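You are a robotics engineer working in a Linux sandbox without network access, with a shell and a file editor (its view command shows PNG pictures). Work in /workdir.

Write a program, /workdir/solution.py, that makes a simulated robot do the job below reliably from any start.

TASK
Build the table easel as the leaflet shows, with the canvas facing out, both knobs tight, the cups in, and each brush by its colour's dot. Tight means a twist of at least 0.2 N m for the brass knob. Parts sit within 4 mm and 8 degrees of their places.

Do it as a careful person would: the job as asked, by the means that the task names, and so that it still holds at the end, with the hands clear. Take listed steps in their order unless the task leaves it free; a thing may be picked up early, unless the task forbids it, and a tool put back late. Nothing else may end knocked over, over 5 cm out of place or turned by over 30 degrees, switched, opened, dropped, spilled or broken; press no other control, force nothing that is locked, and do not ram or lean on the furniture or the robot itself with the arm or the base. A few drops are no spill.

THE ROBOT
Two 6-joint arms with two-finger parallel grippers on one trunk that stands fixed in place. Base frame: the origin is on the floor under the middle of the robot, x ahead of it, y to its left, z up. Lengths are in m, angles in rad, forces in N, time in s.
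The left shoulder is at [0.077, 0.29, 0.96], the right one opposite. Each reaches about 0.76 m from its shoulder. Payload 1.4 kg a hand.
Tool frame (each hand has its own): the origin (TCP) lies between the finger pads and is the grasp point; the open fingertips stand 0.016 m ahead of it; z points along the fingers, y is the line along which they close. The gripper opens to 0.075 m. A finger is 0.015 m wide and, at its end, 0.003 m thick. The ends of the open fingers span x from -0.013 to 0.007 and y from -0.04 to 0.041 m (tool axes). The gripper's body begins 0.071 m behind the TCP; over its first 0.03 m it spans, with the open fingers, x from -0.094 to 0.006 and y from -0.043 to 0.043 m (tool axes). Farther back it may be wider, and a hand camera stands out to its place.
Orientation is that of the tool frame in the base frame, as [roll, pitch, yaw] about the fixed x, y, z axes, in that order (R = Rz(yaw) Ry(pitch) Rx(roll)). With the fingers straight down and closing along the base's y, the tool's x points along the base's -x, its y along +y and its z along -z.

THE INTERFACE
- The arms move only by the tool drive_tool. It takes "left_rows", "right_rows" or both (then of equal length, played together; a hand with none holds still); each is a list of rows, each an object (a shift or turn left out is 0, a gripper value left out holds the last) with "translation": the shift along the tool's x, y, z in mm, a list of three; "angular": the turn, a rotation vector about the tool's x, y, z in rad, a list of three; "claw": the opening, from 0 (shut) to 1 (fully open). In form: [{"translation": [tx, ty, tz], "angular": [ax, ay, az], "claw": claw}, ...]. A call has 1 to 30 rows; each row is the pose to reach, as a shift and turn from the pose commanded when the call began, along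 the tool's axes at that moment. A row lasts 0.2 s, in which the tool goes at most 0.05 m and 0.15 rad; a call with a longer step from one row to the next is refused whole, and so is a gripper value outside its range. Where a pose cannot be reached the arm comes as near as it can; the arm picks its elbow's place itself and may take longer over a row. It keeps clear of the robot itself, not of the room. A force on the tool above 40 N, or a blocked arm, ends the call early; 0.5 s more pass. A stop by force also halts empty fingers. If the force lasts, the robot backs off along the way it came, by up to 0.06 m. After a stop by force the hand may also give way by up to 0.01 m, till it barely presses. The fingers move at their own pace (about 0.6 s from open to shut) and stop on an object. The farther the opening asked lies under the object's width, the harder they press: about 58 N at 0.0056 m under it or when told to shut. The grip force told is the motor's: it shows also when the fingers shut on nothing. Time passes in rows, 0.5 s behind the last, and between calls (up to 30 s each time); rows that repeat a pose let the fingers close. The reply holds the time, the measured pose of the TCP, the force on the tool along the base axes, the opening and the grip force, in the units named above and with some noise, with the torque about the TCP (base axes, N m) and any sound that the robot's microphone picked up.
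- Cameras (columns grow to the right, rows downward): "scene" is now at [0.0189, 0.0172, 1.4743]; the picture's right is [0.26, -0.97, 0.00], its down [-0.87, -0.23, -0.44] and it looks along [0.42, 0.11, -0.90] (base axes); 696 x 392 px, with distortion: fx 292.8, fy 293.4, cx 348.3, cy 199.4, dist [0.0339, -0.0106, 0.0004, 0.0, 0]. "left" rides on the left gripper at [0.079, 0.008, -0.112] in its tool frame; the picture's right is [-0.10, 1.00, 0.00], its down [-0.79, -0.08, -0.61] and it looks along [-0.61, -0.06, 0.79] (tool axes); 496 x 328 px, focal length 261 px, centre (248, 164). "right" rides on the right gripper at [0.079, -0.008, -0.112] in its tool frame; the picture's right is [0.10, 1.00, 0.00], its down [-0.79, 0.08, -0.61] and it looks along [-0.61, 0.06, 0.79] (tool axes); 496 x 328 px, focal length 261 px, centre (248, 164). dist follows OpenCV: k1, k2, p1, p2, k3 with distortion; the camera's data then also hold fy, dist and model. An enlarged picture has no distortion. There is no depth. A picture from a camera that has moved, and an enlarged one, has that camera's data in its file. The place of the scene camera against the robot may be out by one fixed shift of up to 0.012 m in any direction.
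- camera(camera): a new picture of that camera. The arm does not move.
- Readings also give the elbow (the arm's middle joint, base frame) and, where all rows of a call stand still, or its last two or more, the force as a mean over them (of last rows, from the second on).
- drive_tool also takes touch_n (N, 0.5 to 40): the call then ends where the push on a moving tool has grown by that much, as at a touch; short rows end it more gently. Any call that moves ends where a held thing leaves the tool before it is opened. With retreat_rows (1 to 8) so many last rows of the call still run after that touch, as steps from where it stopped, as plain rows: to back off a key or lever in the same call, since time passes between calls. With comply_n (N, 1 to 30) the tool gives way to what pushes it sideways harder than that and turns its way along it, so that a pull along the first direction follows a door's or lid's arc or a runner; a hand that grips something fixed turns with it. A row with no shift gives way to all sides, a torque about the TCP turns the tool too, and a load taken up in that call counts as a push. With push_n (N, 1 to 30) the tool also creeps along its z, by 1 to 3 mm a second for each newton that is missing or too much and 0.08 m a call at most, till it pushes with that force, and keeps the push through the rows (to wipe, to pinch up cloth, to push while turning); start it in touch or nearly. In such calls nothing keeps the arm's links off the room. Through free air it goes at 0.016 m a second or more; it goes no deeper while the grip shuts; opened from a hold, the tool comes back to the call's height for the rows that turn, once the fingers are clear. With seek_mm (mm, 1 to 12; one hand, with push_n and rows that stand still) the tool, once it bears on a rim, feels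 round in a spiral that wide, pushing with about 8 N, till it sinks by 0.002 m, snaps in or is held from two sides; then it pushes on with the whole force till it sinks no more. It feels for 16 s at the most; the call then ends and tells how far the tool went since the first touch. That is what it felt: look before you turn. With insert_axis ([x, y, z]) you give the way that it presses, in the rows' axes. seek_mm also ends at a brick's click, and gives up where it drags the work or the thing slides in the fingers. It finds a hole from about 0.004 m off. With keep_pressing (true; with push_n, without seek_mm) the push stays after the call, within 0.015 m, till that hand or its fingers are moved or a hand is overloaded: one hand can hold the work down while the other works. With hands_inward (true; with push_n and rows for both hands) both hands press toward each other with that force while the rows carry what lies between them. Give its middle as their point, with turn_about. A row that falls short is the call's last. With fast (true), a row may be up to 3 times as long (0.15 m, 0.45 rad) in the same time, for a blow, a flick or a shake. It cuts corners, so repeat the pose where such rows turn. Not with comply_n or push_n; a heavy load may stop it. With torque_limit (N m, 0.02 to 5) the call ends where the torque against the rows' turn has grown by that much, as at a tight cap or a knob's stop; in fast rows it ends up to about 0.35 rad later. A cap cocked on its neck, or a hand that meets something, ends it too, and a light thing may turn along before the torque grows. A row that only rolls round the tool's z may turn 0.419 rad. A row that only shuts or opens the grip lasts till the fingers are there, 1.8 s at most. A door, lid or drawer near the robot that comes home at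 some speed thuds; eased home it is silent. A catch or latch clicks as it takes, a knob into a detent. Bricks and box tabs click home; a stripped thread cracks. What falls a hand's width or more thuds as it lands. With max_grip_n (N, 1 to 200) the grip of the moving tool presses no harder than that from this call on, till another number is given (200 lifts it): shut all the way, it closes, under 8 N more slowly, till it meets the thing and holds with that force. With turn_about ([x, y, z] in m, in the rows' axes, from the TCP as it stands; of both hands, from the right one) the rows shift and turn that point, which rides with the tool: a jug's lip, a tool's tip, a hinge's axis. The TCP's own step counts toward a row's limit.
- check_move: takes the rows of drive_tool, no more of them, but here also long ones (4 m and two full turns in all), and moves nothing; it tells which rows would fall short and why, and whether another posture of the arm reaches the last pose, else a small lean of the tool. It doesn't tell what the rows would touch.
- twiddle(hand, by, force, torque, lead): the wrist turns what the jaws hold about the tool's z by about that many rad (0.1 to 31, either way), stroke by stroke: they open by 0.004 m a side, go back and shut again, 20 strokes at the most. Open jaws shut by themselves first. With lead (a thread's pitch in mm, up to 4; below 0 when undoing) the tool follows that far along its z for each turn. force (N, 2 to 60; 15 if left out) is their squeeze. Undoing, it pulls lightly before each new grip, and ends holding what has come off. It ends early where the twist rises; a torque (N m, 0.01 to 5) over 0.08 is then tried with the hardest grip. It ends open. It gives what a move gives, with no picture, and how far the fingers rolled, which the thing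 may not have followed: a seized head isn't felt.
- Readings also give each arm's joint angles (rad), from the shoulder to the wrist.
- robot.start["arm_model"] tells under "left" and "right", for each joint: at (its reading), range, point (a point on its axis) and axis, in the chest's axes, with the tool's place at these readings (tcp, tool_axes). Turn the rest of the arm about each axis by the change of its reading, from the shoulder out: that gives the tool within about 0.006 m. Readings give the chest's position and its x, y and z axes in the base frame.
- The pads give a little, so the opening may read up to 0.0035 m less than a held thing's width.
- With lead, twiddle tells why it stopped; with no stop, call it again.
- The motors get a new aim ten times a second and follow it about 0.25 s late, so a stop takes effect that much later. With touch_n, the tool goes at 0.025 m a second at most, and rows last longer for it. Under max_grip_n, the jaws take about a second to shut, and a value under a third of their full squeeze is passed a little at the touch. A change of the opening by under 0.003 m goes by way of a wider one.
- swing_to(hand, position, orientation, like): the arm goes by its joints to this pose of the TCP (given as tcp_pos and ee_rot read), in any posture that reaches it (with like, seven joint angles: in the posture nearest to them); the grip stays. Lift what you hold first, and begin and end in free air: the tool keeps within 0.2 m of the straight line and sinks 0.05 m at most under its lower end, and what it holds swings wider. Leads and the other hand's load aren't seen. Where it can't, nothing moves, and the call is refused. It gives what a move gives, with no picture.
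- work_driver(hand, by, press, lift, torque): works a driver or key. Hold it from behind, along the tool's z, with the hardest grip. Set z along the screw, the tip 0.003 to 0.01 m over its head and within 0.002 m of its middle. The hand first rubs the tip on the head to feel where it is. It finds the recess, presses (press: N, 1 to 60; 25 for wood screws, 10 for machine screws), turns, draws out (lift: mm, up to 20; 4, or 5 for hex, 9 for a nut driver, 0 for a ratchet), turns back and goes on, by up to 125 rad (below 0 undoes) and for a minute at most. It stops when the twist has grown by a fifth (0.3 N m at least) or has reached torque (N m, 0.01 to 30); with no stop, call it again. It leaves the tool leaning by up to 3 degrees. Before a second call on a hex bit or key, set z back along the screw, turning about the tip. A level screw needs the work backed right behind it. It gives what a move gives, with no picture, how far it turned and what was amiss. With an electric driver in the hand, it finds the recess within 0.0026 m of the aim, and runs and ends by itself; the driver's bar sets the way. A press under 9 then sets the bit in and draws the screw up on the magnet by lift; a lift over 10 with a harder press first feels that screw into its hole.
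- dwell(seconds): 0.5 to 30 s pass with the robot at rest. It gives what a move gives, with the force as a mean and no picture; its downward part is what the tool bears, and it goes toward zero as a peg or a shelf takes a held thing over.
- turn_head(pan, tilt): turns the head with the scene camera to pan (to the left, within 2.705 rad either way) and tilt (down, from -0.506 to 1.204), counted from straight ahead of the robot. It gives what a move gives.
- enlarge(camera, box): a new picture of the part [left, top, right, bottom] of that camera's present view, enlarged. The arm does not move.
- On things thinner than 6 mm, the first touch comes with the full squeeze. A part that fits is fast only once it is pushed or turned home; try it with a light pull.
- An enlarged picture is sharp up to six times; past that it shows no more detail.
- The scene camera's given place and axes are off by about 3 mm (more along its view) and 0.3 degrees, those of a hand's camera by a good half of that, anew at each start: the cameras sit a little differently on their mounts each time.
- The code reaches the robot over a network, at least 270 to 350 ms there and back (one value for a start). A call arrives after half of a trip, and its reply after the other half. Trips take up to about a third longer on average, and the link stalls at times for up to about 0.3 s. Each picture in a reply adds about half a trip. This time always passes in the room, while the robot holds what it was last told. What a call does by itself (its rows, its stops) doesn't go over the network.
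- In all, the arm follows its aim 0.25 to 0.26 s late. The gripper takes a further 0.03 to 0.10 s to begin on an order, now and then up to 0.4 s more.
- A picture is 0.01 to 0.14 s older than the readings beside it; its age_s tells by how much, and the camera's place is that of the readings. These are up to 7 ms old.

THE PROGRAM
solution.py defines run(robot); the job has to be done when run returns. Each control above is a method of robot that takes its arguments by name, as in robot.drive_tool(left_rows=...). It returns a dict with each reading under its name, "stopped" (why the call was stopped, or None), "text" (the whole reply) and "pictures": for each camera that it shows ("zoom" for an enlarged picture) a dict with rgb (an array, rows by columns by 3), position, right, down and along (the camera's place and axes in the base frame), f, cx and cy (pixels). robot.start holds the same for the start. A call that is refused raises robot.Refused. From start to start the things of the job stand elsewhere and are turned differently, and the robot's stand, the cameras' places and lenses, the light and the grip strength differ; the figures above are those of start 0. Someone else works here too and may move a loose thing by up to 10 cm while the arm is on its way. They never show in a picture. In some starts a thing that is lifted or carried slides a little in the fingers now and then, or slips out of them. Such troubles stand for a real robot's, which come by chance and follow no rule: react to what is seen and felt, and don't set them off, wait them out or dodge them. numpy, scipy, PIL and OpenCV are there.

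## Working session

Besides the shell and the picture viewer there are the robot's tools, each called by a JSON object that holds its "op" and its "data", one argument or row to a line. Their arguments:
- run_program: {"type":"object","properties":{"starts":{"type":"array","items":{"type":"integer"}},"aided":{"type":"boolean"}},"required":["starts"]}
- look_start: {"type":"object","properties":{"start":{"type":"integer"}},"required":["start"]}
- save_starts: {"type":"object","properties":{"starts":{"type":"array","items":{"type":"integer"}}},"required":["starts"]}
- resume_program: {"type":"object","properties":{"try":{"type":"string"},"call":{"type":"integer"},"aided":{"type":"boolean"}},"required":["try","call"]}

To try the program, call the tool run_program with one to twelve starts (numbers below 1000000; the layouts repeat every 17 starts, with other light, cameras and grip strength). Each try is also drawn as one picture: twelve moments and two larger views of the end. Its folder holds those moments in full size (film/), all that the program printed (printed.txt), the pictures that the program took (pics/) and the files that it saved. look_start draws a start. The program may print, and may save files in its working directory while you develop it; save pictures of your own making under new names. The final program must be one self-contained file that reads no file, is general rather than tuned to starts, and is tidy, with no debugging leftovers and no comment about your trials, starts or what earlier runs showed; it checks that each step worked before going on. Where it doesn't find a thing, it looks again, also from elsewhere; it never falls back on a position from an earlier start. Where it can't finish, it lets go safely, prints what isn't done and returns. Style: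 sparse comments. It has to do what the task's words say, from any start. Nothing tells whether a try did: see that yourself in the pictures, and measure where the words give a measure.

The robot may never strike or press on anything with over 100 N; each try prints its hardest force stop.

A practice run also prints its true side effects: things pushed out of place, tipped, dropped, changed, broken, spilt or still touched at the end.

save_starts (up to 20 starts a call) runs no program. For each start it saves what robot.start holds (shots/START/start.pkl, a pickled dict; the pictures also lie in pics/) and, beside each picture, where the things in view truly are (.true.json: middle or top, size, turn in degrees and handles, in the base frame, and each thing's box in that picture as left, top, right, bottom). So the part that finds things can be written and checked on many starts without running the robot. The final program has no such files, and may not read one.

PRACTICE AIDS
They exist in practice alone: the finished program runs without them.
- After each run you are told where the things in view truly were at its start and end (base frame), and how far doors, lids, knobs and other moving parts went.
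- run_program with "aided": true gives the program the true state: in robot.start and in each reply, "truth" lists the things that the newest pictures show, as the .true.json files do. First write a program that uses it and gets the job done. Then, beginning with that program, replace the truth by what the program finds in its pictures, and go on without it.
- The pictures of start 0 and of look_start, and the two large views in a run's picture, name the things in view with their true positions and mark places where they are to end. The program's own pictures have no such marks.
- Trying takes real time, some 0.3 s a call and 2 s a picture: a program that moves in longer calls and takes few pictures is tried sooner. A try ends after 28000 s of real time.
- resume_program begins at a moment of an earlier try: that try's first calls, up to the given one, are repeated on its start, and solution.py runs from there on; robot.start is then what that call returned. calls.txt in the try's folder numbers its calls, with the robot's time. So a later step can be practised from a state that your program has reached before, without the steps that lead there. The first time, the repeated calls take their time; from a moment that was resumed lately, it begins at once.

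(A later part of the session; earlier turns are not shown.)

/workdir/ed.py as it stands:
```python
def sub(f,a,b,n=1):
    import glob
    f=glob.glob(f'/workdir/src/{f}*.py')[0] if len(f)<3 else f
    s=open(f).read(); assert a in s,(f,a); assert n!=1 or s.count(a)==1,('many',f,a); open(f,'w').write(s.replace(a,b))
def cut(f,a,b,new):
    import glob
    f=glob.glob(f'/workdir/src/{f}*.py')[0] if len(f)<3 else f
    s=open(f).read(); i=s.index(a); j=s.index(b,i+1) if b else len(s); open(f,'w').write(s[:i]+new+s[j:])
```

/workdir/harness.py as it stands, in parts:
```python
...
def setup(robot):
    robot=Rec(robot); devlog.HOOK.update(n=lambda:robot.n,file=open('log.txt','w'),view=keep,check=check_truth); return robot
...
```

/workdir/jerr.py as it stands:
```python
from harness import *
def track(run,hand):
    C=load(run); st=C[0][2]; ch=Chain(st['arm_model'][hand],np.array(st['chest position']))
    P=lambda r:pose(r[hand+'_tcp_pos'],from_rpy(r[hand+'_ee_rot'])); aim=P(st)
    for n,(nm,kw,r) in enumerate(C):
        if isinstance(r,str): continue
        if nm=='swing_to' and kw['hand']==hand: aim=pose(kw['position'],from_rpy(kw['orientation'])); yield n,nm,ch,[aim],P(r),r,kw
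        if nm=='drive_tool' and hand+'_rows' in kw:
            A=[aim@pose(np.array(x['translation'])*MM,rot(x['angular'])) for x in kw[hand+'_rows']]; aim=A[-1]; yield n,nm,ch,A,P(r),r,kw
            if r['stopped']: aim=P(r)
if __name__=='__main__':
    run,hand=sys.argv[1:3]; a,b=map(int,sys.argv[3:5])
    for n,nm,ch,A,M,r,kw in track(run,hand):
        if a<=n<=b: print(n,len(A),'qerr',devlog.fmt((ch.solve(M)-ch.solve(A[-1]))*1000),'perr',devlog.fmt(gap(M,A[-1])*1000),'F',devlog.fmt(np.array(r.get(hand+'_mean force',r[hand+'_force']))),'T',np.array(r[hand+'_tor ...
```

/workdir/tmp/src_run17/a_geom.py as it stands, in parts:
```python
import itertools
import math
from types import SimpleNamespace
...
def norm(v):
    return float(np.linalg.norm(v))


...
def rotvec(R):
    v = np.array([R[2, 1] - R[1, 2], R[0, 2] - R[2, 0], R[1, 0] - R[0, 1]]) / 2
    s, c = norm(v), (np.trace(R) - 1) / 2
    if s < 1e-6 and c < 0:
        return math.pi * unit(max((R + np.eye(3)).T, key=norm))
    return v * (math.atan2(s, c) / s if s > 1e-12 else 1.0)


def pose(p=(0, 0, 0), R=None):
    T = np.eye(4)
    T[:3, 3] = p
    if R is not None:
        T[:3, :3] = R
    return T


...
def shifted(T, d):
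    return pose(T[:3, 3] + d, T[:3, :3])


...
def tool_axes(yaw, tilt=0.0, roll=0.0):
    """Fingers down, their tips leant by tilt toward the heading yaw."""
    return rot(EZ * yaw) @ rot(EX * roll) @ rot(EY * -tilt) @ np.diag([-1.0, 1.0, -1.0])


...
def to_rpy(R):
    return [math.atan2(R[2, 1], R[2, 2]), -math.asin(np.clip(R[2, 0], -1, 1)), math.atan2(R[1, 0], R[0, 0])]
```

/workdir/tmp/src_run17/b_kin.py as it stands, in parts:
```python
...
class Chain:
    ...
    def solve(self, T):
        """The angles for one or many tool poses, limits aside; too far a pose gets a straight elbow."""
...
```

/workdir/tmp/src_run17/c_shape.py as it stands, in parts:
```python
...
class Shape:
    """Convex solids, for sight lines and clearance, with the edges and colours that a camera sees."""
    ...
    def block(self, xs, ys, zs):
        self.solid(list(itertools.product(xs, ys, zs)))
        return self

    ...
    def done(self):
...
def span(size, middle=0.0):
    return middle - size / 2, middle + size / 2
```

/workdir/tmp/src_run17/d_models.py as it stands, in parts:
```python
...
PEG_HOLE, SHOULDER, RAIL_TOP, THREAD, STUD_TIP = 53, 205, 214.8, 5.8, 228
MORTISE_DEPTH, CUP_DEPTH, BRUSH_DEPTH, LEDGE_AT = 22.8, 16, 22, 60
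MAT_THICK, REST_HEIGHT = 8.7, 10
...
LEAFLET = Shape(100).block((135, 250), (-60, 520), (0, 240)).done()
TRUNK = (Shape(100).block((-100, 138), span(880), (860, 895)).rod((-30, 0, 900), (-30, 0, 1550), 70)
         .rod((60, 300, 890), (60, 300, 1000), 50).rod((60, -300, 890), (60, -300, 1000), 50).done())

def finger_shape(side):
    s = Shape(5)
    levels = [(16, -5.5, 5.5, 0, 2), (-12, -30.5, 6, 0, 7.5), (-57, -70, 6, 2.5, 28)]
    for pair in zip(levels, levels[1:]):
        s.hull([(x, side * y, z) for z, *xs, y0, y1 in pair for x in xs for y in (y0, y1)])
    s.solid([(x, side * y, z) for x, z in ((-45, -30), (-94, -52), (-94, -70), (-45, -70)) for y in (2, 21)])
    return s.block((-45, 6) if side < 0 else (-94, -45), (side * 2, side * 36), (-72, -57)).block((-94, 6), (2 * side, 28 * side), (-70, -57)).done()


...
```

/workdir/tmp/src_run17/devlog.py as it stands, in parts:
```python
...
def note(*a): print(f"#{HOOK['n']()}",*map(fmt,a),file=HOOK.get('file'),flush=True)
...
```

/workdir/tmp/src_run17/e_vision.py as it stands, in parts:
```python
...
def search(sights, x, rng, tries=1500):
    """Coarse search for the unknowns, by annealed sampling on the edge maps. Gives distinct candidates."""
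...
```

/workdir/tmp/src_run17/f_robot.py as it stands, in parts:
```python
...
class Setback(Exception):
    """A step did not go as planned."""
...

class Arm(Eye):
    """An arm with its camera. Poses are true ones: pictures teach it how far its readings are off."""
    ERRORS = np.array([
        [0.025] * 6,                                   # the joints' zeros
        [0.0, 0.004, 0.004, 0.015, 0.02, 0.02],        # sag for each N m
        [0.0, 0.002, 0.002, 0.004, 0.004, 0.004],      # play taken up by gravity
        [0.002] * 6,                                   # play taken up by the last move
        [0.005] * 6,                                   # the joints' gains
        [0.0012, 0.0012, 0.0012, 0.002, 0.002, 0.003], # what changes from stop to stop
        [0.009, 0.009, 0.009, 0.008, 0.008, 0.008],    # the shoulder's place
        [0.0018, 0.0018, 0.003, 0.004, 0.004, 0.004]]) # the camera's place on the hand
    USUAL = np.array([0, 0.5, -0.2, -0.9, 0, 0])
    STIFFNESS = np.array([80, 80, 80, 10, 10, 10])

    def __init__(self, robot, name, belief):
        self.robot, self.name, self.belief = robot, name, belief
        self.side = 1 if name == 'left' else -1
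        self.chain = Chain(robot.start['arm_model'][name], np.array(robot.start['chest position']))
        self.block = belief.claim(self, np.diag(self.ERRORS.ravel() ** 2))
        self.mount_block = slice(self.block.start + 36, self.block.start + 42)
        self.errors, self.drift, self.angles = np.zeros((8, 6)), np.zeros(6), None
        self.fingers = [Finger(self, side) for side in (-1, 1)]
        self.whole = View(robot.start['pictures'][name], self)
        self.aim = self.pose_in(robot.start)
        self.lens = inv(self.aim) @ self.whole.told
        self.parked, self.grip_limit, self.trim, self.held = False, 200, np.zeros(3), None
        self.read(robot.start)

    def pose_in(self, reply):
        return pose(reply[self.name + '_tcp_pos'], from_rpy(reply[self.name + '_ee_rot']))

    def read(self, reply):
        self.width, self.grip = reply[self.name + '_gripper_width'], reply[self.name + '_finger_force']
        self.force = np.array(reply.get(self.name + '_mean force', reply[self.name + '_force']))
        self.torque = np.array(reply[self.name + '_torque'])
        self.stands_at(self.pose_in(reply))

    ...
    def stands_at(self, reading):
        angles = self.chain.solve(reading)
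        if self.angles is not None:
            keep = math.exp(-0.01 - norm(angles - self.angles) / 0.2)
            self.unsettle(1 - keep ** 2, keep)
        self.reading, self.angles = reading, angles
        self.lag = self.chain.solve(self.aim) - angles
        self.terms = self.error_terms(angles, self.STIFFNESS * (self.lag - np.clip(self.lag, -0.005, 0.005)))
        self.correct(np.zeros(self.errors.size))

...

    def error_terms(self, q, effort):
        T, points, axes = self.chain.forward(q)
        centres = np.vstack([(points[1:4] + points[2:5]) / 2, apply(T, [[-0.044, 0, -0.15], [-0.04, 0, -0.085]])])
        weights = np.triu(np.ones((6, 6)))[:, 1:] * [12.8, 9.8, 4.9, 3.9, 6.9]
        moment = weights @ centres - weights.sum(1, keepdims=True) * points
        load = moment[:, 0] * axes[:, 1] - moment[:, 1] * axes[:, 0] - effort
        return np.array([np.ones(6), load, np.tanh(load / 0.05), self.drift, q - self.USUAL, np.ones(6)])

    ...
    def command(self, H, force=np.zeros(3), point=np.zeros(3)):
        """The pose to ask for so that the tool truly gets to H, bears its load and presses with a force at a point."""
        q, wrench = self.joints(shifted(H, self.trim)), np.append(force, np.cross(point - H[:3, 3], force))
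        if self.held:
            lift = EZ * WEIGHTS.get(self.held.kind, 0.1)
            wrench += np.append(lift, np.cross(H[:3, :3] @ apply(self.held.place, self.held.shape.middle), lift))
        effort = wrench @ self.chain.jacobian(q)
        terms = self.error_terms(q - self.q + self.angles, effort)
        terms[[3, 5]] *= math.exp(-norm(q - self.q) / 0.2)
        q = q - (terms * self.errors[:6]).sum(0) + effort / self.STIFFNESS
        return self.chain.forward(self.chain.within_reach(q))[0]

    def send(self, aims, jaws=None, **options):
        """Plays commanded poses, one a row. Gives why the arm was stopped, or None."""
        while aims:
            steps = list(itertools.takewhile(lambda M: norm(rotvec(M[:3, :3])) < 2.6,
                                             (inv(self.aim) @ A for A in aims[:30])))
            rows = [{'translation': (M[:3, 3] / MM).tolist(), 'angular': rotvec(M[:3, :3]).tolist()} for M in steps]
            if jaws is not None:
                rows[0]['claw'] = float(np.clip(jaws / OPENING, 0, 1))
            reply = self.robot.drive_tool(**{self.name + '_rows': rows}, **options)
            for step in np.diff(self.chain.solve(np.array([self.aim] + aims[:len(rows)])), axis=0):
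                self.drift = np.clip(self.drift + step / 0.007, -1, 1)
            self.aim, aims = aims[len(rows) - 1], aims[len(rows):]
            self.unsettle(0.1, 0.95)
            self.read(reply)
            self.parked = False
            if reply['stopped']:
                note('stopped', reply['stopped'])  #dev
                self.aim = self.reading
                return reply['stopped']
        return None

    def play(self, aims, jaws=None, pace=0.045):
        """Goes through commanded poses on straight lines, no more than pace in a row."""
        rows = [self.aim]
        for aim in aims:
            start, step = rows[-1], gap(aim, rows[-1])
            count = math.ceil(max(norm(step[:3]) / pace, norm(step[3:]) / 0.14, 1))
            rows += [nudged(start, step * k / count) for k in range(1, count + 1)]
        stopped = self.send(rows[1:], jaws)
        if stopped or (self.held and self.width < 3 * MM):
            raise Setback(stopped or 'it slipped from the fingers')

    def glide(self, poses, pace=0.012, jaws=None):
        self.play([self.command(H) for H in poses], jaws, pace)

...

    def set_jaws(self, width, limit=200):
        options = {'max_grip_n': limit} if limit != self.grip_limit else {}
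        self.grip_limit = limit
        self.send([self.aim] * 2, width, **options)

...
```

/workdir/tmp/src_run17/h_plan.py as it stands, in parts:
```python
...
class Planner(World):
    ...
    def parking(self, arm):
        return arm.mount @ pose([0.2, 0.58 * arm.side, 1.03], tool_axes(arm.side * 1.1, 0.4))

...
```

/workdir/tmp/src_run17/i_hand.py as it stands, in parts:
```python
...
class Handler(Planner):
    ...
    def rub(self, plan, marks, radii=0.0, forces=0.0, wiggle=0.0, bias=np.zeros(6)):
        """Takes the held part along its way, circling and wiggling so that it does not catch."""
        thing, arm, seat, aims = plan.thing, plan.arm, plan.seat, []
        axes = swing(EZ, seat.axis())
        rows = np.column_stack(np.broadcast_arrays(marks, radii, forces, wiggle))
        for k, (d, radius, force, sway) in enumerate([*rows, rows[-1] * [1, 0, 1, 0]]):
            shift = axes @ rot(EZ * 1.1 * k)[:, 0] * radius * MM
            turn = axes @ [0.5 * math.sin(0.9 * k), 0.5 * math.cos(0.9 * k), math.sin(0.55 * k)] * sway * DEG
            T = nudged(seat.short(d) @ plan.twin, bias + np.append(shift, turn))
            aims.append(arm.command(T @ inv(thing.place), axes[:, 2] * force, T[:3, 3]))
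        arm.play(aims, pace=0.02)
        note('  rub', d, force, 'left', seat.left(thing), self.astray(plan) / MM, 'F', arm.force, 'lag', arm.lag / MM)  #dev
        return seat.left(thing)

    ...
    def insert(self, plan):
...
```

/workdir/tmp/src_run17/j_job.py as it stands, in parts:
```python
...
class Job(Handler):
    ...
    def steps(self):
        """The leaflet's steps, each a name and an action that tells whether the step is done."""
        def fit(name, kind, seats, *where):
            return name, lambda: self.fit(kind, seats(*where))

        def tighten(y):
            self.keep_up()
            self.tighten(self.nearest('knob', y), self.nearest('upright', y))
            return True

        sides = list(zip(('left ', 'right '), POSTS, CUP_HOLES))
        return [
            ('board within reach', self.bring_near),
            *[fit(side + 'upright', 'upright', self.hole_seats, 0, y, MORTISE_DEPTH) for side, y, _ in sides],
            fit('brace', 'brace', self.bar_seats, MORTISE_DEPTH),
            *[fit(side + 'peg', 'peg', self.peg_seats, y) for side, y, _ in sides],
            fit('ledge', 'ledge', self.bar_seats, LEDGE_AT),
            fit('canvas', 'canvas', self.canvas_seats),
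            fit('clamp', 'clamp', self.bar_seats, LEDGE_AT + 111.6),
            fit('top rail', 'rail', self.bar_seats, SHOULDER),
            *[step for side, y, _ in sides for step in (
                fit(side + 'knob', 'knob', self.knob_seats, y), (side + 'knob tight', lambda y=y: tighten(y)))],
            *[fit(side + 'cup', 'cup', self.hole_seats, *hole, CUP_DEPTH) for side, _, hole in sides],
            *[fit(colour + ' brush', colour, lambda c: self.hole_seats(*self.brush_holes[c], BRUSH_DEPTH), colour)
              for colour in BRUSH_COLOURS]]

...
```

```bash
cd /workdir; python jerr.py 17_2 left 61 74 | cut -c1-100; python jerr.py 17_2 left 621 690 | cut -c1-140
```

```text
61 2 qerr [-1.2 1.7 -3.4 21.4 -2.7 -0.1] perr [-4.2 1.8 -0.4 9.6 17.3 -1.7] F [-0.0 0.7 -0.4] T [ 0.
62 5 qerr [-4.5 7.0 -0.7 14.7 -4.5 2.2] perr [-5.5 0.2 -3.4 8.7 20.2 -3.2] F [0.6 0.2 -2.7] T [-0.01
63 3 qerr [-4.4 3.6 -10.6 32.3 -18.8 1.8] perr [-7.6 -1.3 0.6 -0.4 31.9 -5.5] F [-2.6 1.7 -0.6] T [ 
65 2 qerr [-2.4 2.4 -10.0 30.7 -18.4 -1.6] perr [-6.5 -0.6 1.0 -1.1 28.9 -6.9] F [5.9 -3.3 -0.4] T [
67 1 qerr [-3.3 4.7 -12.9 34.0 -16.3 0.2] perr [-6.9 -0.5 0.6 2.2 30.4 -5.7] F [1.0 0.0 0.8] T [-0.0
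69 5 qerr [-2.5 -2.6 -0.9 26.2 -17.7 -1.3] perr [-7.1 -0.1 1.2 -0.5 28.2 -6.6] F [-5.1 4.0 1.4] T [-
70 1 qerr [-5.8 -1.1 3.4 24.3 -16.6 3.4] perr [-9.1 -0.6 -0.7 2.7 32.0 -5.1] F [-6.4 4.0 0.6] T [-0.
71 1 qerr [-6.9 -2.1 4.8 19.7 -16.3 4.9] perr [-8.8 -1.6 -0.5 0.3 28.9 -4.9] F [-2.0 1.1 0.2] T [ 0.
72 1 qerr [-6.5 -1.7 2.9 21.5 -16.6 3.8] perr [-8.5 -1.5 -0.2 0.2 29.0 -5.5] F [7.4 -6.1 -1.1] T [0.
73 1 qerr [-8.2 0.9 -1.0 24.4 -16.6 4.6] perr [-9.1 -2.2 -0.5 1.2 30.7 -6.5] F [1.0 -1.0 0.4] T [0.0
74 2 qerr [-6.9 -0.9 4.9 9.8 -13.6 1.1] perr [-6.5 -2.5 -0.9 -2.7 19.3 -8.1] F [1.5 -1.2 0.2] T [-0.
621 2 qerr [-0.3 45.2 -92.7 64.6 -5.3 -9.8] perr [0.2 -0.9 1.7 -0.6 10.4 -8.2] F [-2.1 0.6 0.0] T [ 0.01 -0.07 -0.01] 
622 19 qerr [4.7 21.3 -45.2 38.7 -22.6 -10.9] perr [-1.3 0.2 -1.1 -0.9 29.6 -9.7] F [6.1 -6.6 2.1] T [ 0.01  0.09 -0.06] 
623 2 qerr [3.3 33.1 -66.3 58.1 -16.8 0.8] perr [-1.6 0.3 -1.2 2.2 29.0 -1.6] F [-2.1 2.4 -0.0] T [-0.01  0.02  0.02] 
624 22 qerr [0.9 40.9 -98.0 56.8 3.7 -6.2] perr [3.1 0.3 4.9 3.3 -5.9 -2.0] F [-1.3 0.7 1.3] T [-0.02 -0.1   0.05] 
625 2 qerr [1.2 46.2 -96.1 67.3 -4.1 -6.5] perr [0.4 -0.0 1.9 0.7 12.9 -4.2] F [-2.2 0.6 0.1] T [ 0.03 -0.07 -0.01] 
626 19 qerr [4.8 34.2 -69.3 50.6 -18.5 -3.5] perr [0.2 -0.3 -0.7 -2.0 24.5 -3.5] F [7.0 -8.0 3.6] T [0.   0.08 0.  ] 
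627 1 qerr [3.1 35.5 -73.1 54.9 -18.1 3.7] perr [-0.2 -1.1 -0.4 -5.0 22.6 -0.4] F [5.9 -5.6 3.3] T [-0.01  0.09 -0.01] 
628 1 qerr [1.7 33.1 -67.9 46.5 -16.9 1.9] perr [0.4 -2.3 -0.1 -6.5 18.3 -2.7] F [3.5 -4.1 2.6] T [-0.04  0.01  0.03] 
629 2 qerr [2.1 31.5 -64.7 55.9 -10.3 -1.3] perr [-1.1 0.4 -0.1 7.2 24.4 -2.1] F [-0.5 0.5 1.4] T [-0.01 -0.04 -0.01] 
630 22 qerr [7.5 -191.3 308.4 -247.9 91.4 252.4] perr [-5.5 15.8 6.2 34.3 39.7 207.1] F [3.0 -0.1 1.9] T [ 0.03  0.03 -0.04] stopped in row 
631 2 qerr [0.2 -3.1 8.1 -8.3 -0.9 0.2] perr [0.2 -0.1 -0.4 -1.7 -2.9 -0.1] F [1.0 0.4 0.8] T [0.07 0.06 0.  ] 
633 19 qerr [-2.5 -16.3 29.1 -32.3 -7.2 -10.1] perr [0.2 -2.8 0.4 -11.0 -6.8 -11.3] F [-8.4 8.6 -4.8] T [-0.06 -0.02 -0.02] 
634 2 qerr [-1.5 3.3 -4.4 -0.2 3.8 -2.2] perr [0.5 -0.6 0.1 3.3 -2.3 -1.6] F [-1.1 1.7 0.4] T [ 0.06 -0.04 -0.01] 
635 22 qerr [-183.9 -544.1 925.9 -946.9 798.9 1127.1] perr [-15.4 6.9 5.8 21.9 -20.2 1071.1] F [-0.3 -0.1 2.2] T [ 0.05 -0.08  0.01] stopped
636 2 qerr [-7.0 0.4 -0.5 2.0 -33.8 2.2] perr [-4.3 -8.2 -0.3 -20.6 12.2 -31.0] F [-2.2 -0.2 1.9] T [0.   0.   0.05] 
637 10 qerr [3.0 -5.0 2.4 -20.6 -11.4 -8.1] perr [2.8 -2.1 1.8 -17.5 -8.2 -6.1] F [-7.4 8.0 -3.6] T [ 0.   -0.06 -0.03] 
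638 1 qerr [2.7 5.2 -9.1 -12.8 -5.2 -6.2] perr [3.5 -1.8 0.4 -10.2 -7.2 -3.0] F [-1.8 3.4 0.5] T [ 0.01  0.05 -0.06] 
639 1 qerr [1.2 8.0 -12.0 -14.4 -3.9 -4.7] perr [3.9 -3.0 0.1 -11.3 -10.0 -3.1] F [2.1 -2.5 2.0] T [ 0.03  0.07 -0.03] 
640 2 qerr [2.7 1.8 0.3 -14.4 1.4 -10.4] perr [2.8 -0.1 -0.1 0.1 -5.8 -3.4] F [0.7 -0.3 0.8] T [ 0.04 -0.03  0.02] 
641 22 qerr [-304.1 -459.1 802.7 -843.0 1213.2 1515.0] perr [-17.6 -1.7 1.0 21.3 -17.0 1511.9] F [0.1 -1.0 1.2] T [ 0.13  0.1  -0.03] stoppe
642 2 qerr [-3.2 0.3 -1.4 -3.6 -13.1 6.4] perr [-0.6 -4.3 0.4 -15.2 1.2 -8.3] F [-1.8 0.4 0.2] T [0.1  0.08 0.01] 
643 6 qerr [-10.5 -18.3 17.4 10.0 -30.5 -25.0] perr [-9.3 -4.4 0.5 -1.1 35.9 -36.7] F [-8.0 6.4 -1.6] T [-0.09  0.07 -0.09] 
644 1 qerr [-11.4 -8.5 -3.8 43.5 -29.5 -20.7] perr [-12.0 -2.8 0.5 10.4 50.7 -34.5] F [-8.8 6.0 -0.7] T [-0.06  0.04 -0.08] 
645 1 qerr [-12.9 -12.1 4.7 33.1 -29.5 -17.0] perr [-11.6 -4.2 0.3 4.7 44.7 -33.8] F [-12.2 8.8 -3.4] T [-0.11  0.08 -0.14] 
646 1 qerr [-14.2 -4.4 -11.6 39.2 -28.9 -15.6] perr [-10.7 -5.7 1.0 2.7 41.7 -34.1] F [-0.9 -3.7 3.1] T [-0.04  0.08 -0.1 ] 
647 1 qerr [-17.2 -2.5 -14.2 36.0 -26.2 -14.3] perr [-10.3 -7.5 1.3 1.4 36.5 -35.5] F [-1.5 -2.9 3.5] T [-0.05  0.13 -0.07] 
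648 2 qerr [-13.4 -3.4 -11.5 20.0 -30.3 -9.0] perr [-7.2 -8.3 1.4 -13.5 25.3 -29.8] F [-2.6 -1.3 1.2] T [-0.03 -0.06  0.03] 
649 2 qerr [-17.2 -5.3 -6.0 -17.8 -38.1 -2.6] perr [-2.9 -15.7 2.2 -44.1 -0.2 -32.8] F [-0.7 -3.1 1.5] T [0.04 0.07 0.01] 
651 2 qerr [-28.5 -7.6 0.3 -26.3 -43.7 3.2] perr [-5.0 -22.6 1.6 -54.6 -3.9 -42.9] F [-5.9 0.4 -0.2] T [ 0.06 -0.04  0.06] 
652 1 qerr [-28.9 -4.8 -4.8 -25.9 -44.9 0.2] perr [-4.6 -23.3 1.7 -54.6 -3.8 -45.9] F [-10.2 3.9 -2.6] T [ 0.01 -0.11  0.11] 
653 1 qerr [-29.0 -2.2 -10.7 -20.8 -44.1 2.8] perr [-4.5 -23.3 1.9 -54.7 -3.8 -43.9] F [-4.0 -1.9 0.2] T [ 0.   -0.07  0.06] 
654 1 qerr [-28.7 -6.1 -4.8 -25.7 -45.3 0.6] perr [-4.6 -23.2 2.3 -55.8 -4.5 -45.5] F [-3.3 -2.5 0.5] T [-0.01 -0.05  0.08] 
655 1 qerr [-28.2 -5.7 -6.6 -24.6 -45.6 0.1] perr [-4.4 -23.1 2.5 -55.9 -4.5 -45.6] F [-3.3 -1.9 0.3] T [ 0.02 -0.01  0.06] 
656 2 qerr [-20.9 5.3 -32.3 26.2 -40.4 1.4] perr [-7.4 -15.1 2.2 -31.6 21.1 -34.7] F [-3.1 -2.4 1.2] T [0.02 0.   0.01] 
657 2 qerr [-24.7 -6.9 -3.8 -25.4 -40.4 -6.3] perr [-3.6 -20.3 2.7 -47.5 -4.1 -44.2] F [-0.4 -4.7 1.9] T [0.14 0.   0.06] 
659 1 qerr [-30.3 2.6 -19.1 -21.5 -47.3 3.9] perr [-3.4 -25.4 2.0 -60.1 -6.4 -46.2] F [5.8 -11.5 3.9] T [-0.01  0.16 -0.03] 
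660 1 qerr [-30.5 2.8 -16.2 -22.9 -48.6 6.9] perr [-3.5 -25.6 1.0 -62.0 -5.6 -44.9] F [-5.7 -0.6 -0.9] T [ 0.02 -0.04  0.04] 
661 1 qerr [-30.1 1.5 -11.0 -27.2 -48.8 6.5] perr [-3.5 -25.5 0.3 -62.1 -5.6 -44.8] F [-3.0 -2.0 -0.5] T [ 0.04 -0.05  0.06] 
662 1 qerr [-1.0 0.8 -7.4 -14.6 -23.1 6.8] perr [2.2 -6.4 0.8 -34.0 -7.9 -5.4] F [-0.2 1.4 -1.0] T [-0.17  0.07 -0.01] 
663 1 qerr [-1.2 9.2 -1.3 -22.3 -12.0 -4.9] perr [3.1 -5.0 -3.8 -14.4 -3.1 -8.9] F [-6.3 5.5 -3.0] T [-0.06 -0.01  0.  ] 
664 2 qerr [-0.1 7.5 -5.5 -28.1 -11.9 -0.3] perr [5.0 -5.7 -1.3 -23.9 -14.7 -4.7] F [0.3 0.0 0.1] T [-0.02  0.01  0.02] 
665 22 qerr [-282.2 -496.0 865.8 -1047.6 1127.3 1487.0] perr [4.5 -14.7 19.9 -120.6 -36.8 1447.2] F [-1.9 1.3 -3.3] T [-0.14 -0.08 -0.03] st
666 2 qerr [1.2 1.3 -0.1 5.4 2.1 0.5] perr [-0.4 1.3 -1.5 4.0 5.3 3.1] F [-0.2 0.4 -0.3] T [ 0.04 -0.03  0.01] 
667 8 qerr [-0.3 -1.8 -0.3 -0.7 -10.1 1.1] perr [-0.5 -1.6 0.1 -9.9 2.9 -3.2] F [-8.1 7.1 -3.0] T [-0.11  0.06 -0.08] 
668 1 qerr [-2.7 6.5 -5.0 10.2 -9.0 6.7] perr [-1.9 -2.0 -3.0 -4.1 11.5 -1.6] F [-3.3 2.7 -1.9] T [-0.05 -0.07 -0.01] 
669 2 qerr [-3.3 11.9 -11.3 2.0 -7.6 6.7] perr [0.4 -3.8 -3.1 -8.4 3.3 -1.8] F [-1.3 0.8 -0.4] T [ 0.08  0.   -0.08] 
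670 22 qerr [-7.5 -5.7 2.0 -20.6 -14.7 18.8] perr [0.5 -6.4 4.5 -19.4 -5.9 0.6] F [-2.8 -1.8 0.8] T [ 0.07 -0.02  0.28] 
671 2 qerr [-4.3 -4.2 1.9 -3.6 -10.5 8.0] perr [-1.5 -3.5 2.6 -11.2 2.7 -1.9] F [-3.8 -0.6 -0.7] T [-0.08  0.02 -0.01] 
673 20 qerr [3.4 9.0 -13.3 18.8 -12.6 5.7] perr [-1.1 0.6 -2.5 -4.5 16.1 2.6] F [-6.0 6.0 -2.8] T [-0.01  0.   -0.06] 
674 1 qerr [2.4 8.6 -8.9 9.2 -7.7 0.8] perr [-0.1 0.2 -2.7 -1.0 11.1 0.2] F [-8.8 7.5 -2.6] T [-0.13 -0.05 -0.02] 
675 1 qerr [2.5 7.6 -9.8 11.9 -7.1 1.4] perr [-0.4 0.6 -2.0 -0.4 11.2 1.0] F [-2.0 3.2 -0.7] T [-0.02 -0.01  0.01] 
676 2 qerr [4.2 11.5 -11.7 -0.8 -9.0 3.7] perr [2.4 -0.8 -2.8 -9.7 2.5 3.5] F [-1.4 2.0 0.4] T [-0.02 -0.06 -0.02] 
677 22 qerr [-3.5 -6.3 3.6 -23.9 -2.3 22.8] perr [2.3 -3.0 3.4 -8.7 -7.9 10.5] F [-5.5 -0.9 -0.1] T [ 0.02 -0.04  0.31] 
678 2 qerr [-1.9 3.8 -8.5 8.1 -2.3 10.0] perr [-1.4 -1.1 0.4 -1.2 11.5 4.0] F [-4.7 -0.4 -1.1] T [-0.03 -0.05  0.03] 
680 19 qerr [3.5 2.8 3.4 8.2 -7.6 2.0] perr [-1.3 1.8 -3.5 1.7 14.9 2.2] F [-7.4 8.2 -3.1] T [-0.05 -0.01 -0.08] 
681 2 qerr [3.4 11.1 -13.5 9.0 -8.0 4.4] perr [0.9 0.0 -2.6 -4.8 7.9 3.5] F [-1.9 2.5 0.3] T [ 0.01  0.08 -0.06] 
682 22 qerr [-9.1 -4.8 5.2 -26.8 -9.9 20.4] perr [1.1 -6.8 3.0 -15.8 -7.6 1.2] F [-4.7 -1.9 0.0] T [-0.01 -0.03  0.35] 
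683 2 qerr [-0.8 17.3 -22.4 17.6 -9.1 5.4] perr [-1.1 -1.6 -2.1 -5.4 18.3 0.2] F [-0.6 -0.9 -0.6] T [-0.05 -0.01  0.  ] 
685 2 qerr [0.0 17.4 -17.9 16.1 -9.7 3.8] perr [-1.2 -1.2 -3.3 -5.2 20.3 -0.0] F [2.7 -0.9 1.0] T [-0.07  0.    0.02] 
686 4 qerr [1.4 -10.6 32.7 -7.7 3.6 -0.9] perr [-2.1 1.6 -3.6 6.2 12.9 1.4] F [-3.9 -0.3 -1.2] T [ 0.03 -0.05  0.01] 
688 4 qerr [-0.5 8.9 5.2 5.3 5.4 7.5] perr [-2.0 0.8 -6.0 8.7 23.9 5.0] F [6.0 -0.2 2.0] T [ 0.    0.07 -0.03] 
689 23 qerr [-6.0 5.7 -23.1 23.5 16.8 -4.8] perr [-1.3 -0.2 4.0 3.5 17.9 -3.8] F [0.1 -1.3 0.0] T [ 0.02 -0.04 -0.07] 
690 2 qerr [-5.4 9.4 -27.5 24.8 15.3 -7.5] perr [-1.1 0.5 4.3 1.6 18.2 -6.0] F [2.5 4.8 3.5] T [-0.06 -0.01 -0.02] 
```

```bash
cd /workdir; cat > fstat.py <<'E'
import re,sys,glob,numpy as np
rows=[]
for f in [g for a in sys.argv[1:] for g in sorted(glob.glob(f'runs/0{a}_*/log.txt'))]:
    L=open(f).read().splitlines()
    for i,l in enumerate(L):
        m=re.match(r'#(\d+) +true .* err \[(.*?)\]',l)
        if not m: continue
        c=[x for x in L[max(0,i-12):i] if x.startswith(f'#{m[1]} ') and 'follow' in x]
        if not c: continue
        s=re.findall(r'([lrs])(\d+):([\d.]+)',c[0]); n=sum(int(x[1]) for x in s); match=sum(int(x[1])*float(x[2]) for x in s)/n
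        rows.append((f[5:-8],m[1],'FAILED' in c[0],c[0].split('follow')[1].replace('FAILED','').split()[0],len(s),n,round(match,2),float(re.search(r'x2 ([\d.]+)',c[0])[1]),round(float(np.linalg.norm([float(v) for v in m[2].split()])),1)))
print(len(rows),np.percentile([r[6] for r in rows],[1,5,10,25,50]),np.percentile([r[7] for r in rows],[50,90,95,99]))
for r in rows:
    if r[6]<.7 or r[7]>14 or (r[8]>3.5 and 'start2' not in r[0]): print(*r)
E
python fstat.py 14 16 17
```

```text
341 [0.656 0.74  0.79  0.84  0.9  ] [ 0.46   3.08   4.27  11.076]
014_start0 168 False peg 2 55 0.64 1.83 1.6
014_start0 195 False peg 2 52 0.63 1.78 1.3
014_start9 73 False upright 1 98 0.92 1.77 4.0
014_start9 75 False upright 1 96 0.97 0.96 6.2
014_start9 81 False upright 1 52 0.71 1.59 5.4
014_start9 85 False upright 2 89 0.84 18.37 6.3
014_start9 87 False upright 1 81 0.74 10.8 5.0
014_start9 88 False upright 1 109 0.55 1.39 5.0
014_start9 90 False upright 1 54 0.97 10.82 4.1
014_start9 91 False upright 1 90 0.95 0.06 4.1
014_start9 104 False upright 2 98 0.97 6.64 14.2
017_start1 49 False upright 2 52 0.84 0.02 7.2
017_start2 397 False clamp 2 444 0.9 15.58 38.8
017_start2 878 False cup 2 51 0.69 0.18 35.9
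017_start5 50 False upright 2 53 0.94 0.01 10.2
017_start9 293 True peg 1 18 0.51 0.36 1.4
017_start9 314 False peg 3 38 0.68 0.36 1.0
```

```bash
cd /workdir; cat src/e_vision.py
```

```text
from d_models import *  #dev


# ---------------------------------------------------------------- pictures and edge fitting

GAMMA = 2.0
LINEAR = (255 * (np.arange(256) / 255) ** GAMMA).astype(np.float32)
MIX = np.array([[0.3, 0.5, 0.2], [0.8, -0.8, 0], [0.25, 0.25, -0.5]], np.float32)


PAINTS = {  # hue, saturation and value, once the mat has been balanced to MAT_COLOUR
    'pink': ((312, 359), (0.22, 1), (50, 999)), 'teal': ((166, 196), (0.35, 1), (30, 999)),
    'walnut': ((0, 48), (0.17, 0.62), (15, 128)), 'white': ((0, 360), (0, 0.14), (105, 999)),
    'brass': ((35, 68), (0.55, 1), (35, 200)), 'wood': ((24, 44), (0.26, 0.63), (55, 999)),
    'red': ((-14, 17), (0.5, 1), (50, 999)), 'yellow': ((46, 66), (0.55, 1), (85, 999)),
    'green': ((75, 128), (0.4, 1), (40, 999)), 'blue': ((198, 240), (0.35, 1), (45, 999))}
MAT_COLOUR = np.array([105, 130, 115])


class View:
    """A picture without distortion. It is placed where its eye is now believed to be."""

    def __init__(self, picture, eye):
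        self.eye, self.rgb = eye, np.ascontiguousarray(picture['rgb'], np.uint8)
        self.f, self.c = picture['f'], np.array([picture['cx'], picture['cy']]) - 0.5
        if picture.get('dist') is not None:
            K = np.array([[self.f, 0, self.c[0]], [0, picture.get('fy', self.f), self.c[1]], [0, 0, 1]])
            square = np.array([[self.f, 0, self.c[0]], [0, self.f, self.c[1]], [0, 0, 1]])
            self.rgb = cv2.undistort(self.rgb, K, np.array(picture['dist'], float), None, square)
        u, _, vt = np.linalg.svd(np.array([picture['right'], picture['down'], picture['along']], float).T)
        self.told = pose(picture['position'], u @ vt)
        self.size = np.array(self.rgb.shape[1::-1])
        self._tones = self._distances = self._hsv = None

    @property
    def T(self):
        return self.eye.camera

    def project(self, X, T=None):
        P = apply(inv(self.T if T is None else T), X)
        return P[..., :2] / np.maximum(P[..., 2:], 1e-3) * self.f + self.c

    def inside(self, uv, margin=3):
        return ((uv > margin) & (uv < self.size - 1 - margin)).all(-1)

    def ray(self, uv):
        uv = (np.asarray(uv, float) - self.c) / self.f
        return unit(np.concatenate([uv, np.ones_like(uv[..., :1])], -1) @ self.T[:3, :3].T)

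    def on_level(self, uv, z):
        ray = self.ray(uv)
        return self.T[:3, 3] + ray * (z - self.T[2, 3]) / np.minimum(ray[..., 2:], -1e-3)

    def painted(self, paint):
        if self._hsv is None:
            balanced = cv2.GaussianBlur((self.rgb * self.eye.gains).astype(np.float32), (0, 0), 0.8)
            self._hsv = cv2.cvtColor(balanced, cv2.COLOR_RGB2HSV)
        (h0, h1), (s0, s1), (v0, v1) = PAINTS[paint]
        h, s, v = np.moveaxis(self._hsv, 2, 0)
        return ((h - h0) % 360 <= h1 - h0) & (s >= s0) & (s <= s1) & (v >= v0) & (v <= v1)

    def pixels(self, uv):
        u, v = np.moveaxis(np.clip(uv + 0.5, 0, self.size - 1).astype(np.int32), -1, 0)
        return v, u

    def tones(self):
        """Brightness and two colour differences, in linear light."""
        if self._tones is None:
            self._tones = cv2.transform(cv2.GaussianBlur(LINEAR[self.rgb], (0, 0), 0.7), MIX)
        return self._tones

    def distances(self):
        """For eight directions, each pixel's distance from the nearest edge that runs that way."""
        if self._distances is None:
            tones = cv2.transform(cv2.GaussianBlur(self.rgb.astype(np.float32), (0, 0), 1.0), MIX)
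            gx, gy = cv2.Sobel(tones, -1, 1, 0), cv2.Sobel(tones, -1, 0, 1)
            best = (gx * gx + gy * gy).argmax(2)[..., None]
            scale = 1000 / (tones[..., 0] + 50)
            gx, gy = (np.take_along_axis(g, best, 2)[..., 0] * scale for g in (gx, gy))
            edge = cv2.Canny(gx.astype(np.int16), gy.astype(np.int16), 130, 220, L2gradient=True) > 0
            way = np.arctan2(gy, gx) / math.pi * 8
            maps = [edge & (np.abs((way - k + 4) % 8 - 4) < 0.95) for k in range(8)]
            self._distances = np.stack([cv2.distanceTransform((~m).astype(np.uint8), cv2.DIST_L2, 3) for m in maps])
            self._distances[:, [0, -1], :] = self._distances[:, :, [0, -1]] = 99
            np.minimum(self._distances, 99, out=self._distances)
        return self._distances

    def crossings(self, uv, normal, reach):
        """Along each normal: the offsets of the edges met and their strengths (0 to 1)."""
        d = np.arange(-reach - 2, reach + 3, dtype=np.float32)
        line = 0
        for t in (-1.5, 0, 1.5):
            p = uv + t * normal[:, ::-1] * [1, -1]
            xy = (p[:, None] + d[None, :, None] * normal[:, None]).astype(np.float32)
            line = line + cv2.remap(self.tones(), xy, None, cv2.INTER_LINEAR, borderMode=cv2.BORDER_REPLICATE) / 3
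        g = np.linalg.norm(line[:, 2:] - line[:, :-2], axis=2)
        a, b, c = g[:, :-2], g[:, 1:-1], g[:, 2:]
        peak = (b > a) & (b >= c)
        offset = d[2:-2] + np.where(peak, (c - a) / np.maximum(2 * (2 * b - a - c), 1e-6), 0)
        level = (np.maximum(line[:, 2:-2, 0], 0.5) / 255) ** (1 / GAMMA)
        contrast = (b / (GAMMA * level ** (GAMMA - 1) * (255 * level + 50) * 0.07)) ** 3
        return offset, peak * contrast / (1 + contrast)


def unhidden(eye, X, blockers):
    keep = np.ones(len(X), bool)
    for shape, T, grow in blockers:
        if keep.any():
            back = inv(T)
            keep[keep] = ~shape.hides(apply(back, eye), apply(back, X[keep]), grow)
    return keep


def in_the_way(eye, middle, radius, blockers):
    """Those blockers that may stand between the eye and a ball."""
    if not blockers:
        return []
    offsets = np.array([apply(T, s.middle) for s, T, _ in blockers]) - eye
    ray = middle - eye
    along = np.clip(offsets @ ray / (ray @ ray), 0, 1)
    apart = np.linalg.norm(offsets - along[:, None] * ray, axis=1) - along * radius
    return [b for b, d in zip(blockers, apart) if d < b[0].radius + 0.015]


def way_of(normal):
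    return np.round(np.arctan2(normal[:, 1], normal[:, 0]) / math.pi * 8).astype(int) % 8


class Sight:
    """A shape in a view. The unknowns x (unit normal beforehand) nudge it by moves @ x, the camera by sways @ x.
    Riders are blockers that are given in the camera's frame."""

    def __init__(self, view, shape, T, moves, sways, blockers=(), riders=(), thing=None):
        self.view, self.shape, self.T, self.moves, self.sways = view, shape, T, moves, sways
        self.blockers = in_the_way(view.T[:3, 3], apply(T, shape.middle), shape.radius, blockers)
        self.riders, self.thing = riders, thing

    def shown(self, X, C):
        keep = self.view.inside(self.view.project(X, C)) & ((X - C[:3, 3]) @ C[:3, 2] > 0.03)
        keep[keep] = unhidden(C[:3, 3], X[keep], [(s, C @ T, grow) for s, T, grow in self.riders] + self.blockers)
        return keep

    def colours(self, x):
        """For each painted spot in sight, whether the picture has its colour."""
        C, T = nudged(self.view.T, self.sways @ x), nudged(self.T, self.moves @ x)
        eye = apply(inv(T), C[:3, 3])
        X, normal = self.shape.spots[:, :3], self.shape.spots[:, 3:]
        keep = ((unit(eye - X) * normal).sum(1) > 0.4) & ~self.shape.hides(eye, X, -0.3 * MM)
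        keep &= self.shown(apply(T, X), C)
        X, paints = apply(T, X[keep]), self.shape.paints[keep]
        hits = [self.view.painted(p)[self.view.pixels(self.view.project(X[paints == p], C))] for p in set(paints)]
        return np.concatenate(hits + [[]])

    def prepare(self, x, step):
        view = self.view
        C, T = nudged(view.T, self.sways @ x), nudged(self.T, self.moves @ x)
        eye = C[:3, 3]
        X, tangent, index = self.shape.sample(apply(inv(T), eye), step / view.f)
        X, tangent = apply(T, X), tangent @ T[:3, :3].T
        keep = self.shown(X, C)
        self.X, tangent, self.index = X[keep], tangent[keep] @ C[:3, :3], index[keep]
        P = (self.X - eye) @ C[:3, :3]
        flat = P[:, :2] / P[:, 2:]
        self.uv = flat * view.f + view.c
        self.normal = unit(tangent[:, :2] - flat * tangent[:, 2:])[:, ::-1] * [1, -1]
        faces = self.shape.edges[self.index]
        outward = unit(faces[:, 6:9] + faces[:, 9:12]) @ T[:3, :3].T * np.hypot(0.15 * MM, 0.3 * P[:, 2:] / view.f)
        rates, self.swell = [], 0
        for k in (0, 1):
            g = (C[:3, k] - flat[:, k:k + 1] * C[:3, 2]) * view.f / P[:, 2:]
            self.swell = self.swell + (g * outward).sum(1) * self.normal[:, k]
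            rates.append(np.hstack([g, np.cross(self.X - T[:3, 3], g)]) @ self.moves
                         - np.hstack([g, np.cross(self.X - eye, g)]) @ self.sways)
        self.rates = np.stack(rates, 1)
        self.J = (self.rates * self.normal[:, :, None]).sum(1)
        sight = apply(inv(T), eye) - faces[:, :3]
        bevel = (np.minimum((faces[:, 6:9] * sight).sum(1), (faces[:, 9:12] * sight).sum(1)) > 0) & (faces[:, 13] >= 0)
        shared = np.bincount(self.index)[self.index] * np.where(bevel, 0.8, 0.03)
        self.trust = 1 / (0.8 + len(P) / 150 + shared)


def search(sights, x, rng, tries=1500):
    """Coarse search for the unknowns, by annealed sampling on the edge maps. Gives distinct candidates."""
    for s in sights:
        s.prepare(x, 5)
    total = sum(len(s.uv) for s in sights)
    if total < 6:
        return [x]
    stride = total // 260 + 1
    parts = []
    for s in sights:
        if len(s.uv):
            way = way_of(s.normal[::stride])
            parts.append((s.view, s.uv[::stride].astype(np.float32), s.rates[::stride].astype(np.float32), way))
    count = sum(len(p[1]) for p in parts)
    J = np.vstack([s.J for s in sights])
    gains, basis = np.linalg.eigh(J.T @ J / len(J))
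    gains = np.sqrt(np.maximum(gains, 1e-9))

    def score(xs, width):
        hits = 0
        for view, uv, rates, way in parts:
            d = (xs - x).T.astype(np.float32)
            u = np.clip(uv[:, :1] + rates[:, 0] @ d + 0.5, 0, view.size[0] - 1).astype(np.int32)
            v = np.clip(uv[:, 1:] + rates[:, 1] @ d + 0.5, 0, view.size[1] - 1).astype(np.int32)
            hits = hits + (1 / (1 + (view.distances()[way[:, None], v, u] / width) ** 2)).sum(0)
        return hits / count - 0.004 * (xs * xs).sum(1)

    width = float(np.clip(gains.max() / 4, 2, 9))
    xs = x + (rng.normal(size=(tries, len(x))) * np.where(gains > width / 2, 1.3, 0.3)) @ basis.T
    xs[0] = x
    while True:
        xs = xs[np.argsort(-score(xs, width))[:300]]
        seen = (xs @ basis) * gains
        chosen, free = [], np.ones(len(xs), bool)
        while free.any() and len(chosen) < 12:
            chosen.append(int(free.argmax()))
            free &= np.linalg.norm(seen - seen[chosen[-1]], axis=1) > max(width * 0.7, 2)
        xs = xs[chosen]
        if width < 1.6:
            return list(xs[:3])
        steps = rng.normal(size=(len(xs), 50, len(x))) * np.minimum(0.35 * width / gains, 0.6)
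        steps[:, 0] = 0
        xs = (xs[:, None] + steps @ basis.T).reshape(-1, len(x))
        width *= 0.75


def refine(sights, x, widths=(3.0, 1.5, 0.9), step=4):
    """Robust least squares on the edges near the outline. Gives x, its covariance and a score.
    In each sight the shape may look a little swollen or shrunk."""
    n, score = len(x), 0.0
    x = np.append(x, np.zeros(len(sights)))
    H = np.eye(len(x))
    for width in widths:
        found = []
        for s, own in zip(sights, np.eye(len(sights))):
            s.prepare(x[:n], step)
            s.match = np.zeros(len(s.uv))
            if len(s.uv):
                found.append((s, np.hstack([s.J, np.outer(s.swell, own)]),
                              *s.view.crossings(s.uv, s.normal, int(2.5 * width + 2))))
        if not found:
            break
        J, offset, strength = (np.vstack([f[k] for f in found]) for k in (1, 2, 3))
        trust = np.concatenate([s.trust for s, *_ in found])
        start = x * (np.arange(len(x)) < n)
        for w in (width, width, 0.8 * width, 0.7 * width):
            miss = offset - (J @ (x - start))[:, None]
            like = strength * np.exp(-0.5 * (miss / w) ** 2)
            share = like / (like.sum(1, keepdims=True) + 0.15)
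            H = np.eye(len(x)) + (J.T * (share.sum(1) * trust)) @ J
            x = x + np.linalg.solve(H, J.T @ ((share * miss).sum(1) * trust) - x)
        match = (np.minimum(2 * strength, 1) * np.exp(-0.5 * (offset - (J @ (x - start))[:, None]) ** 2)).max(1)
        score = match.mean() - 0.004 * x @ x
        for s, b in zip(sights, x[n:]):  #dev
            s.b = b  #dev
        for s, *_ in found:
            s.match, match = match[:len(s.J)], match[len(s.J):]
    return x[:n], np.linalg.inv(H)[:n, :n], score


class Fit:
    """The unknowns that best explain some sights; match is the share of the outline that lies on edges."""

    def __init__(self, sights, tries=1500):
        x = np.zeros(sights[0].moves.shape[1])
        if tries:
            starts = search(sights, x, np.random.default_rng(0), tries)
            x = max((refine(sights, s, (2.5, 1.2), 7) for s in starts), key=lambda r: r[2])[0]
        self.x, self.cov, _ = refine(sights, x, (1.5, 0.9) if tries else (3.0, 1.5, 0.9))
        self.sights = sights
        match = np.concatenate([s.match for s in sights])
        self.count, self.match = len(match), match.sum() / max(len(match), 1)

    def colour(self):
        hits = np.concatenate([s.colours(self.x) for s in self.sights])
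        return (hits.sum() + 1.5) / (len(hits) + 2)

    def evidence(self):
        return self.count * (self.match - 0.45 - 0.5 * (1 - self.colour()) ** 2) - self.x @ self.x
```

```bash
cd /workdir; cat > tmp/e.py <<'E'
from ed import *
sub('a','import itertools\n','import contextlib\nimport itertools\n')
sub('d','MORTISE_DEPTH, CUP_DEPTH, BRUSH_DEPTH, LEDGE_AT = 22.8, 16, 22, 60','MORTISE_DEPTH, WELL_DEPTH, LEDGE_AT = 22.8, 19.8, 60')
cut('d','TRUNK = (','def finger_shape','''TRUNK = (Shape(100).block((-100, 163), span(880), (600, 858)).rod((-30, 0, 858), (-30, 0, 1550), 70)
         .rod((65, 300, 858), (65, 300, 1000), 55).rod((65, -300, 858), (65, -300, 1000), 55).done())


''')
sub('j','*hole, CUP_DEPTH)','*hole, WELL_DEPTH)')
sub('j','BRUSH_DEPTH','WELL_DEPTH')
# arm
sub('f','''    STIFFNESS = np.array([80, 80, 80, 10, 10, 10])
''','''    STIFFNESS = np.array([80, 80, 80, 10, 10, 10])
    FRICTION = np.array([[0.14, 0.0, 0.18, 0.025, 0.025, 0.015], [0, 0.045, 0, 0, 0, 0]])  # N m, and share of the load
''')
sub('f','''        self.parked, self.grip_limit, self.trim, self.held = False, 200, np.zeros(3), None
''','''        self.parked, self.trim, self.held = False, np.zeros(3), None
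        self.wish, self.sense = self.chain.solve(self.aim), np.zeros(6)
''')
sub('f','''        self.torque = np.array(reply[self.name + '_torque'])
''','''        self.torque, self.posture = np.array(reply[self.name + '_torque']), list(reply[self.name + '_joint angles'])
''')
sub('f','''        self.terms = self.error_terms(angles, self.STIFFNESS * (self.lag - np.clip(self.lag, -0.005, 0.005)))
''','''        idle = self.friction(angles) / self.STIFFNESS + 0.0025
        self.terms = self.error_terms(angles, self.STIFFNESS * (self.lag - np.clip(self.lag, -idle, idle)))
''')
sub('f','''    def error_terms(self, q, effort):
''','''    def gravity(self, q):
''')
sub('f','''        load = moment[:, 0] * axes[:, 1] - moment[:, 1] * axes[:, 0] - effort
''','''        return moment[:, 0] * axes[:, 1] - moment[:, 1] * axes[:, 0]

    def friction(self, q):
        return self.FRICTION[0] + self.FRICTION[1] * np.abs(self.gravity(q))

    def error_terms(self, q, effort):
        load = self.gravity(q) - effort
''')
sub('f','''"""The pose to ask for so that the tool truly gets to H, bears its load and presses with a force at a point."""''',
'''"""The pose to ask for next, so that the tool truly gets to H against load and friction, and presses at a point."""''')
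sub('f','''        q = q - (terms * self.errors[:6]).sum(0) + effort / self.STIFFNESS
''','''        q = q - (terms * self.errors[:6]).sum(0)
        self.wish, self.sense = q, np.clip(self.sense + (q - self.wish) / 0.0015, -1, 1)
        q = q + (effort + self.sense * self.friction(q)) / self.STIFFNESS
''')
cut('f','''            if reply['stopped']:
''','''    def play(''','''            stopped = reply['stopped'] or next((why for key, why in reply.items() if 'out of reach' in key), None)
            if stopped:
                note('stopped', stopped)  #dev
                self.anchor(self.reading)
                return stopped
        return None

    def vet(self, aims):
        rows = rows_of(inv(self.aim) @ np.array(aims[::-1][::len(aims) // 30 + 1][::-1]))
        verdict = self.robot.check_move(**{self.name + '_rows': rows})['text']
        if 'fall short' in verdict:
            raise Setback(verdict)

''')
sub('f','''            rows = [{'translation': (M[:3, 3] / MM).tolist(), 'angular': rotvec(M[:3, :3]).tolist()} for M in steps]
''','''            rows = rows_of(steps)
''')
sub('f','class Arm(Eye):','''def rows_of(steps):
    return [{'translation': (M[:3, 3] / MM).tolist(), 'angular': rotvec(M[:3, :3]).tolist()} for M in steps]


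class Arm(Eye):''')
sub('f','''        stopped = self.send(rows[1:], jaws)
''','''        if pace > 0.04:
            self.vet(rows[1:])
        stopped = self.send(rows[1:], jaws)
''')
sub('f','def play(self, aims, jaws=None, pace=0.045):','def play(self, aims, pace, jaws=None):')
sub('f','self.play([self.command(H) for H in poses], jaws, pace)','self.play([self.command(H) for H in poses], pace, jaws)')
sub('i','arm.play(aims, pace=0.02)','arm.play(aims, 0.02)')
s=open('src/f_robot.py').read(); s=s[:s.index('    def set_jaws(')]+'''    def set_jaws(self, width):
        self.send([self.aim] * 2, width)

    def swing_to(self, aim, **options):
        reply = self.robot.swing_to(hand=self.name, position=aim[:3, 3].tolist(), orientation=to_rpy(aim[:3, :3]), **options)
        self.aim = self.pose_in(reply) if reply['stopped'] else aim
        self.read(reply)

    def anchor(self, aim):
        """Rows count from the commanded pose. This makes it a known one, close to where the tool is."""
        self.aim = aim
        self.stands_at(self.reading)
        with contextlib.suppress(self.robot.Refused):
            self.swing_to(aim, like=self.posture)
'''
open('src/f_robot.py','w').write(s)
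E
cat ed.py; PYTHONPATH=. python tmp/e.py; cat > solution.py <<'E'
import sys; sys.path.insert(0,'/workdir')
from harness import *
def run(robot):
    robot=setup(robot); job=Job(robot); t0=time.time()
    for arm in job.arms: arm.swing_to(job.parking(arm))
    rng=np.random.default_rng(1); F=Arm.FRICTION.copy()
    for arm,H in ((job.arms[1],pose([.45,.2,1.0],tool_axes(.55,1.0,-.4))),(job.arms[0],pose([.42,.05,.98],tool_axes(-.3,.5)))):
        arm.swing_to(H)
        for k in (0,1,1.3):
            Arm.FRICTION=F*k; E=[]; rng=np.random.default_rng(1)
            for i in range(22):
                G=shifted(H,rng.normal(size=3)*(.002 if i%2 else .005)); arm.glide([G],.004); E.append(gap(arm.H,G)/MM)
            E=np.array(E[2:]); note(arm.name,k,'mean',E.mean(0),'sd',E.std(0),'max',np.abs(E).max(0))
        Arm.FRICTION=F
        for i in range(3):
            b=arm.reading; t=robot.dwell(seconds=.5)['time_s']; arm.anchor(b); note('anchor',gap(arm.reading,b)/MM,robot.dwell(seconds=.5)['time_s']-t); arm.glide([shifted(H,EZ*.01*i)])
        arm.swing_to(job.parking(arm))
    note(time.time()-t0)
E
```

```text
def sub(f,a,b,n=1):
    import glob
    f=glob.glob(f'/workdir/src/{f}*.py')[0] if len(f)<3 else f
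    s=open(f).read(); assert a in s,(f,a); assert n!=1 or s.count(a)==1,('many',f,a); open(f,'w').write(s.replace(a,b))
def cut(f,a,b,new):
    import glob
    f=glob.glob(f'/workdir/src/{f}*.py')[0] if len(f)<3 else f
    s=open(f).read(); i=s.index(a); j=s.index(b,i+1) if b else len(s); open(f,'w').write(s[:i]+new+s[j:])
```

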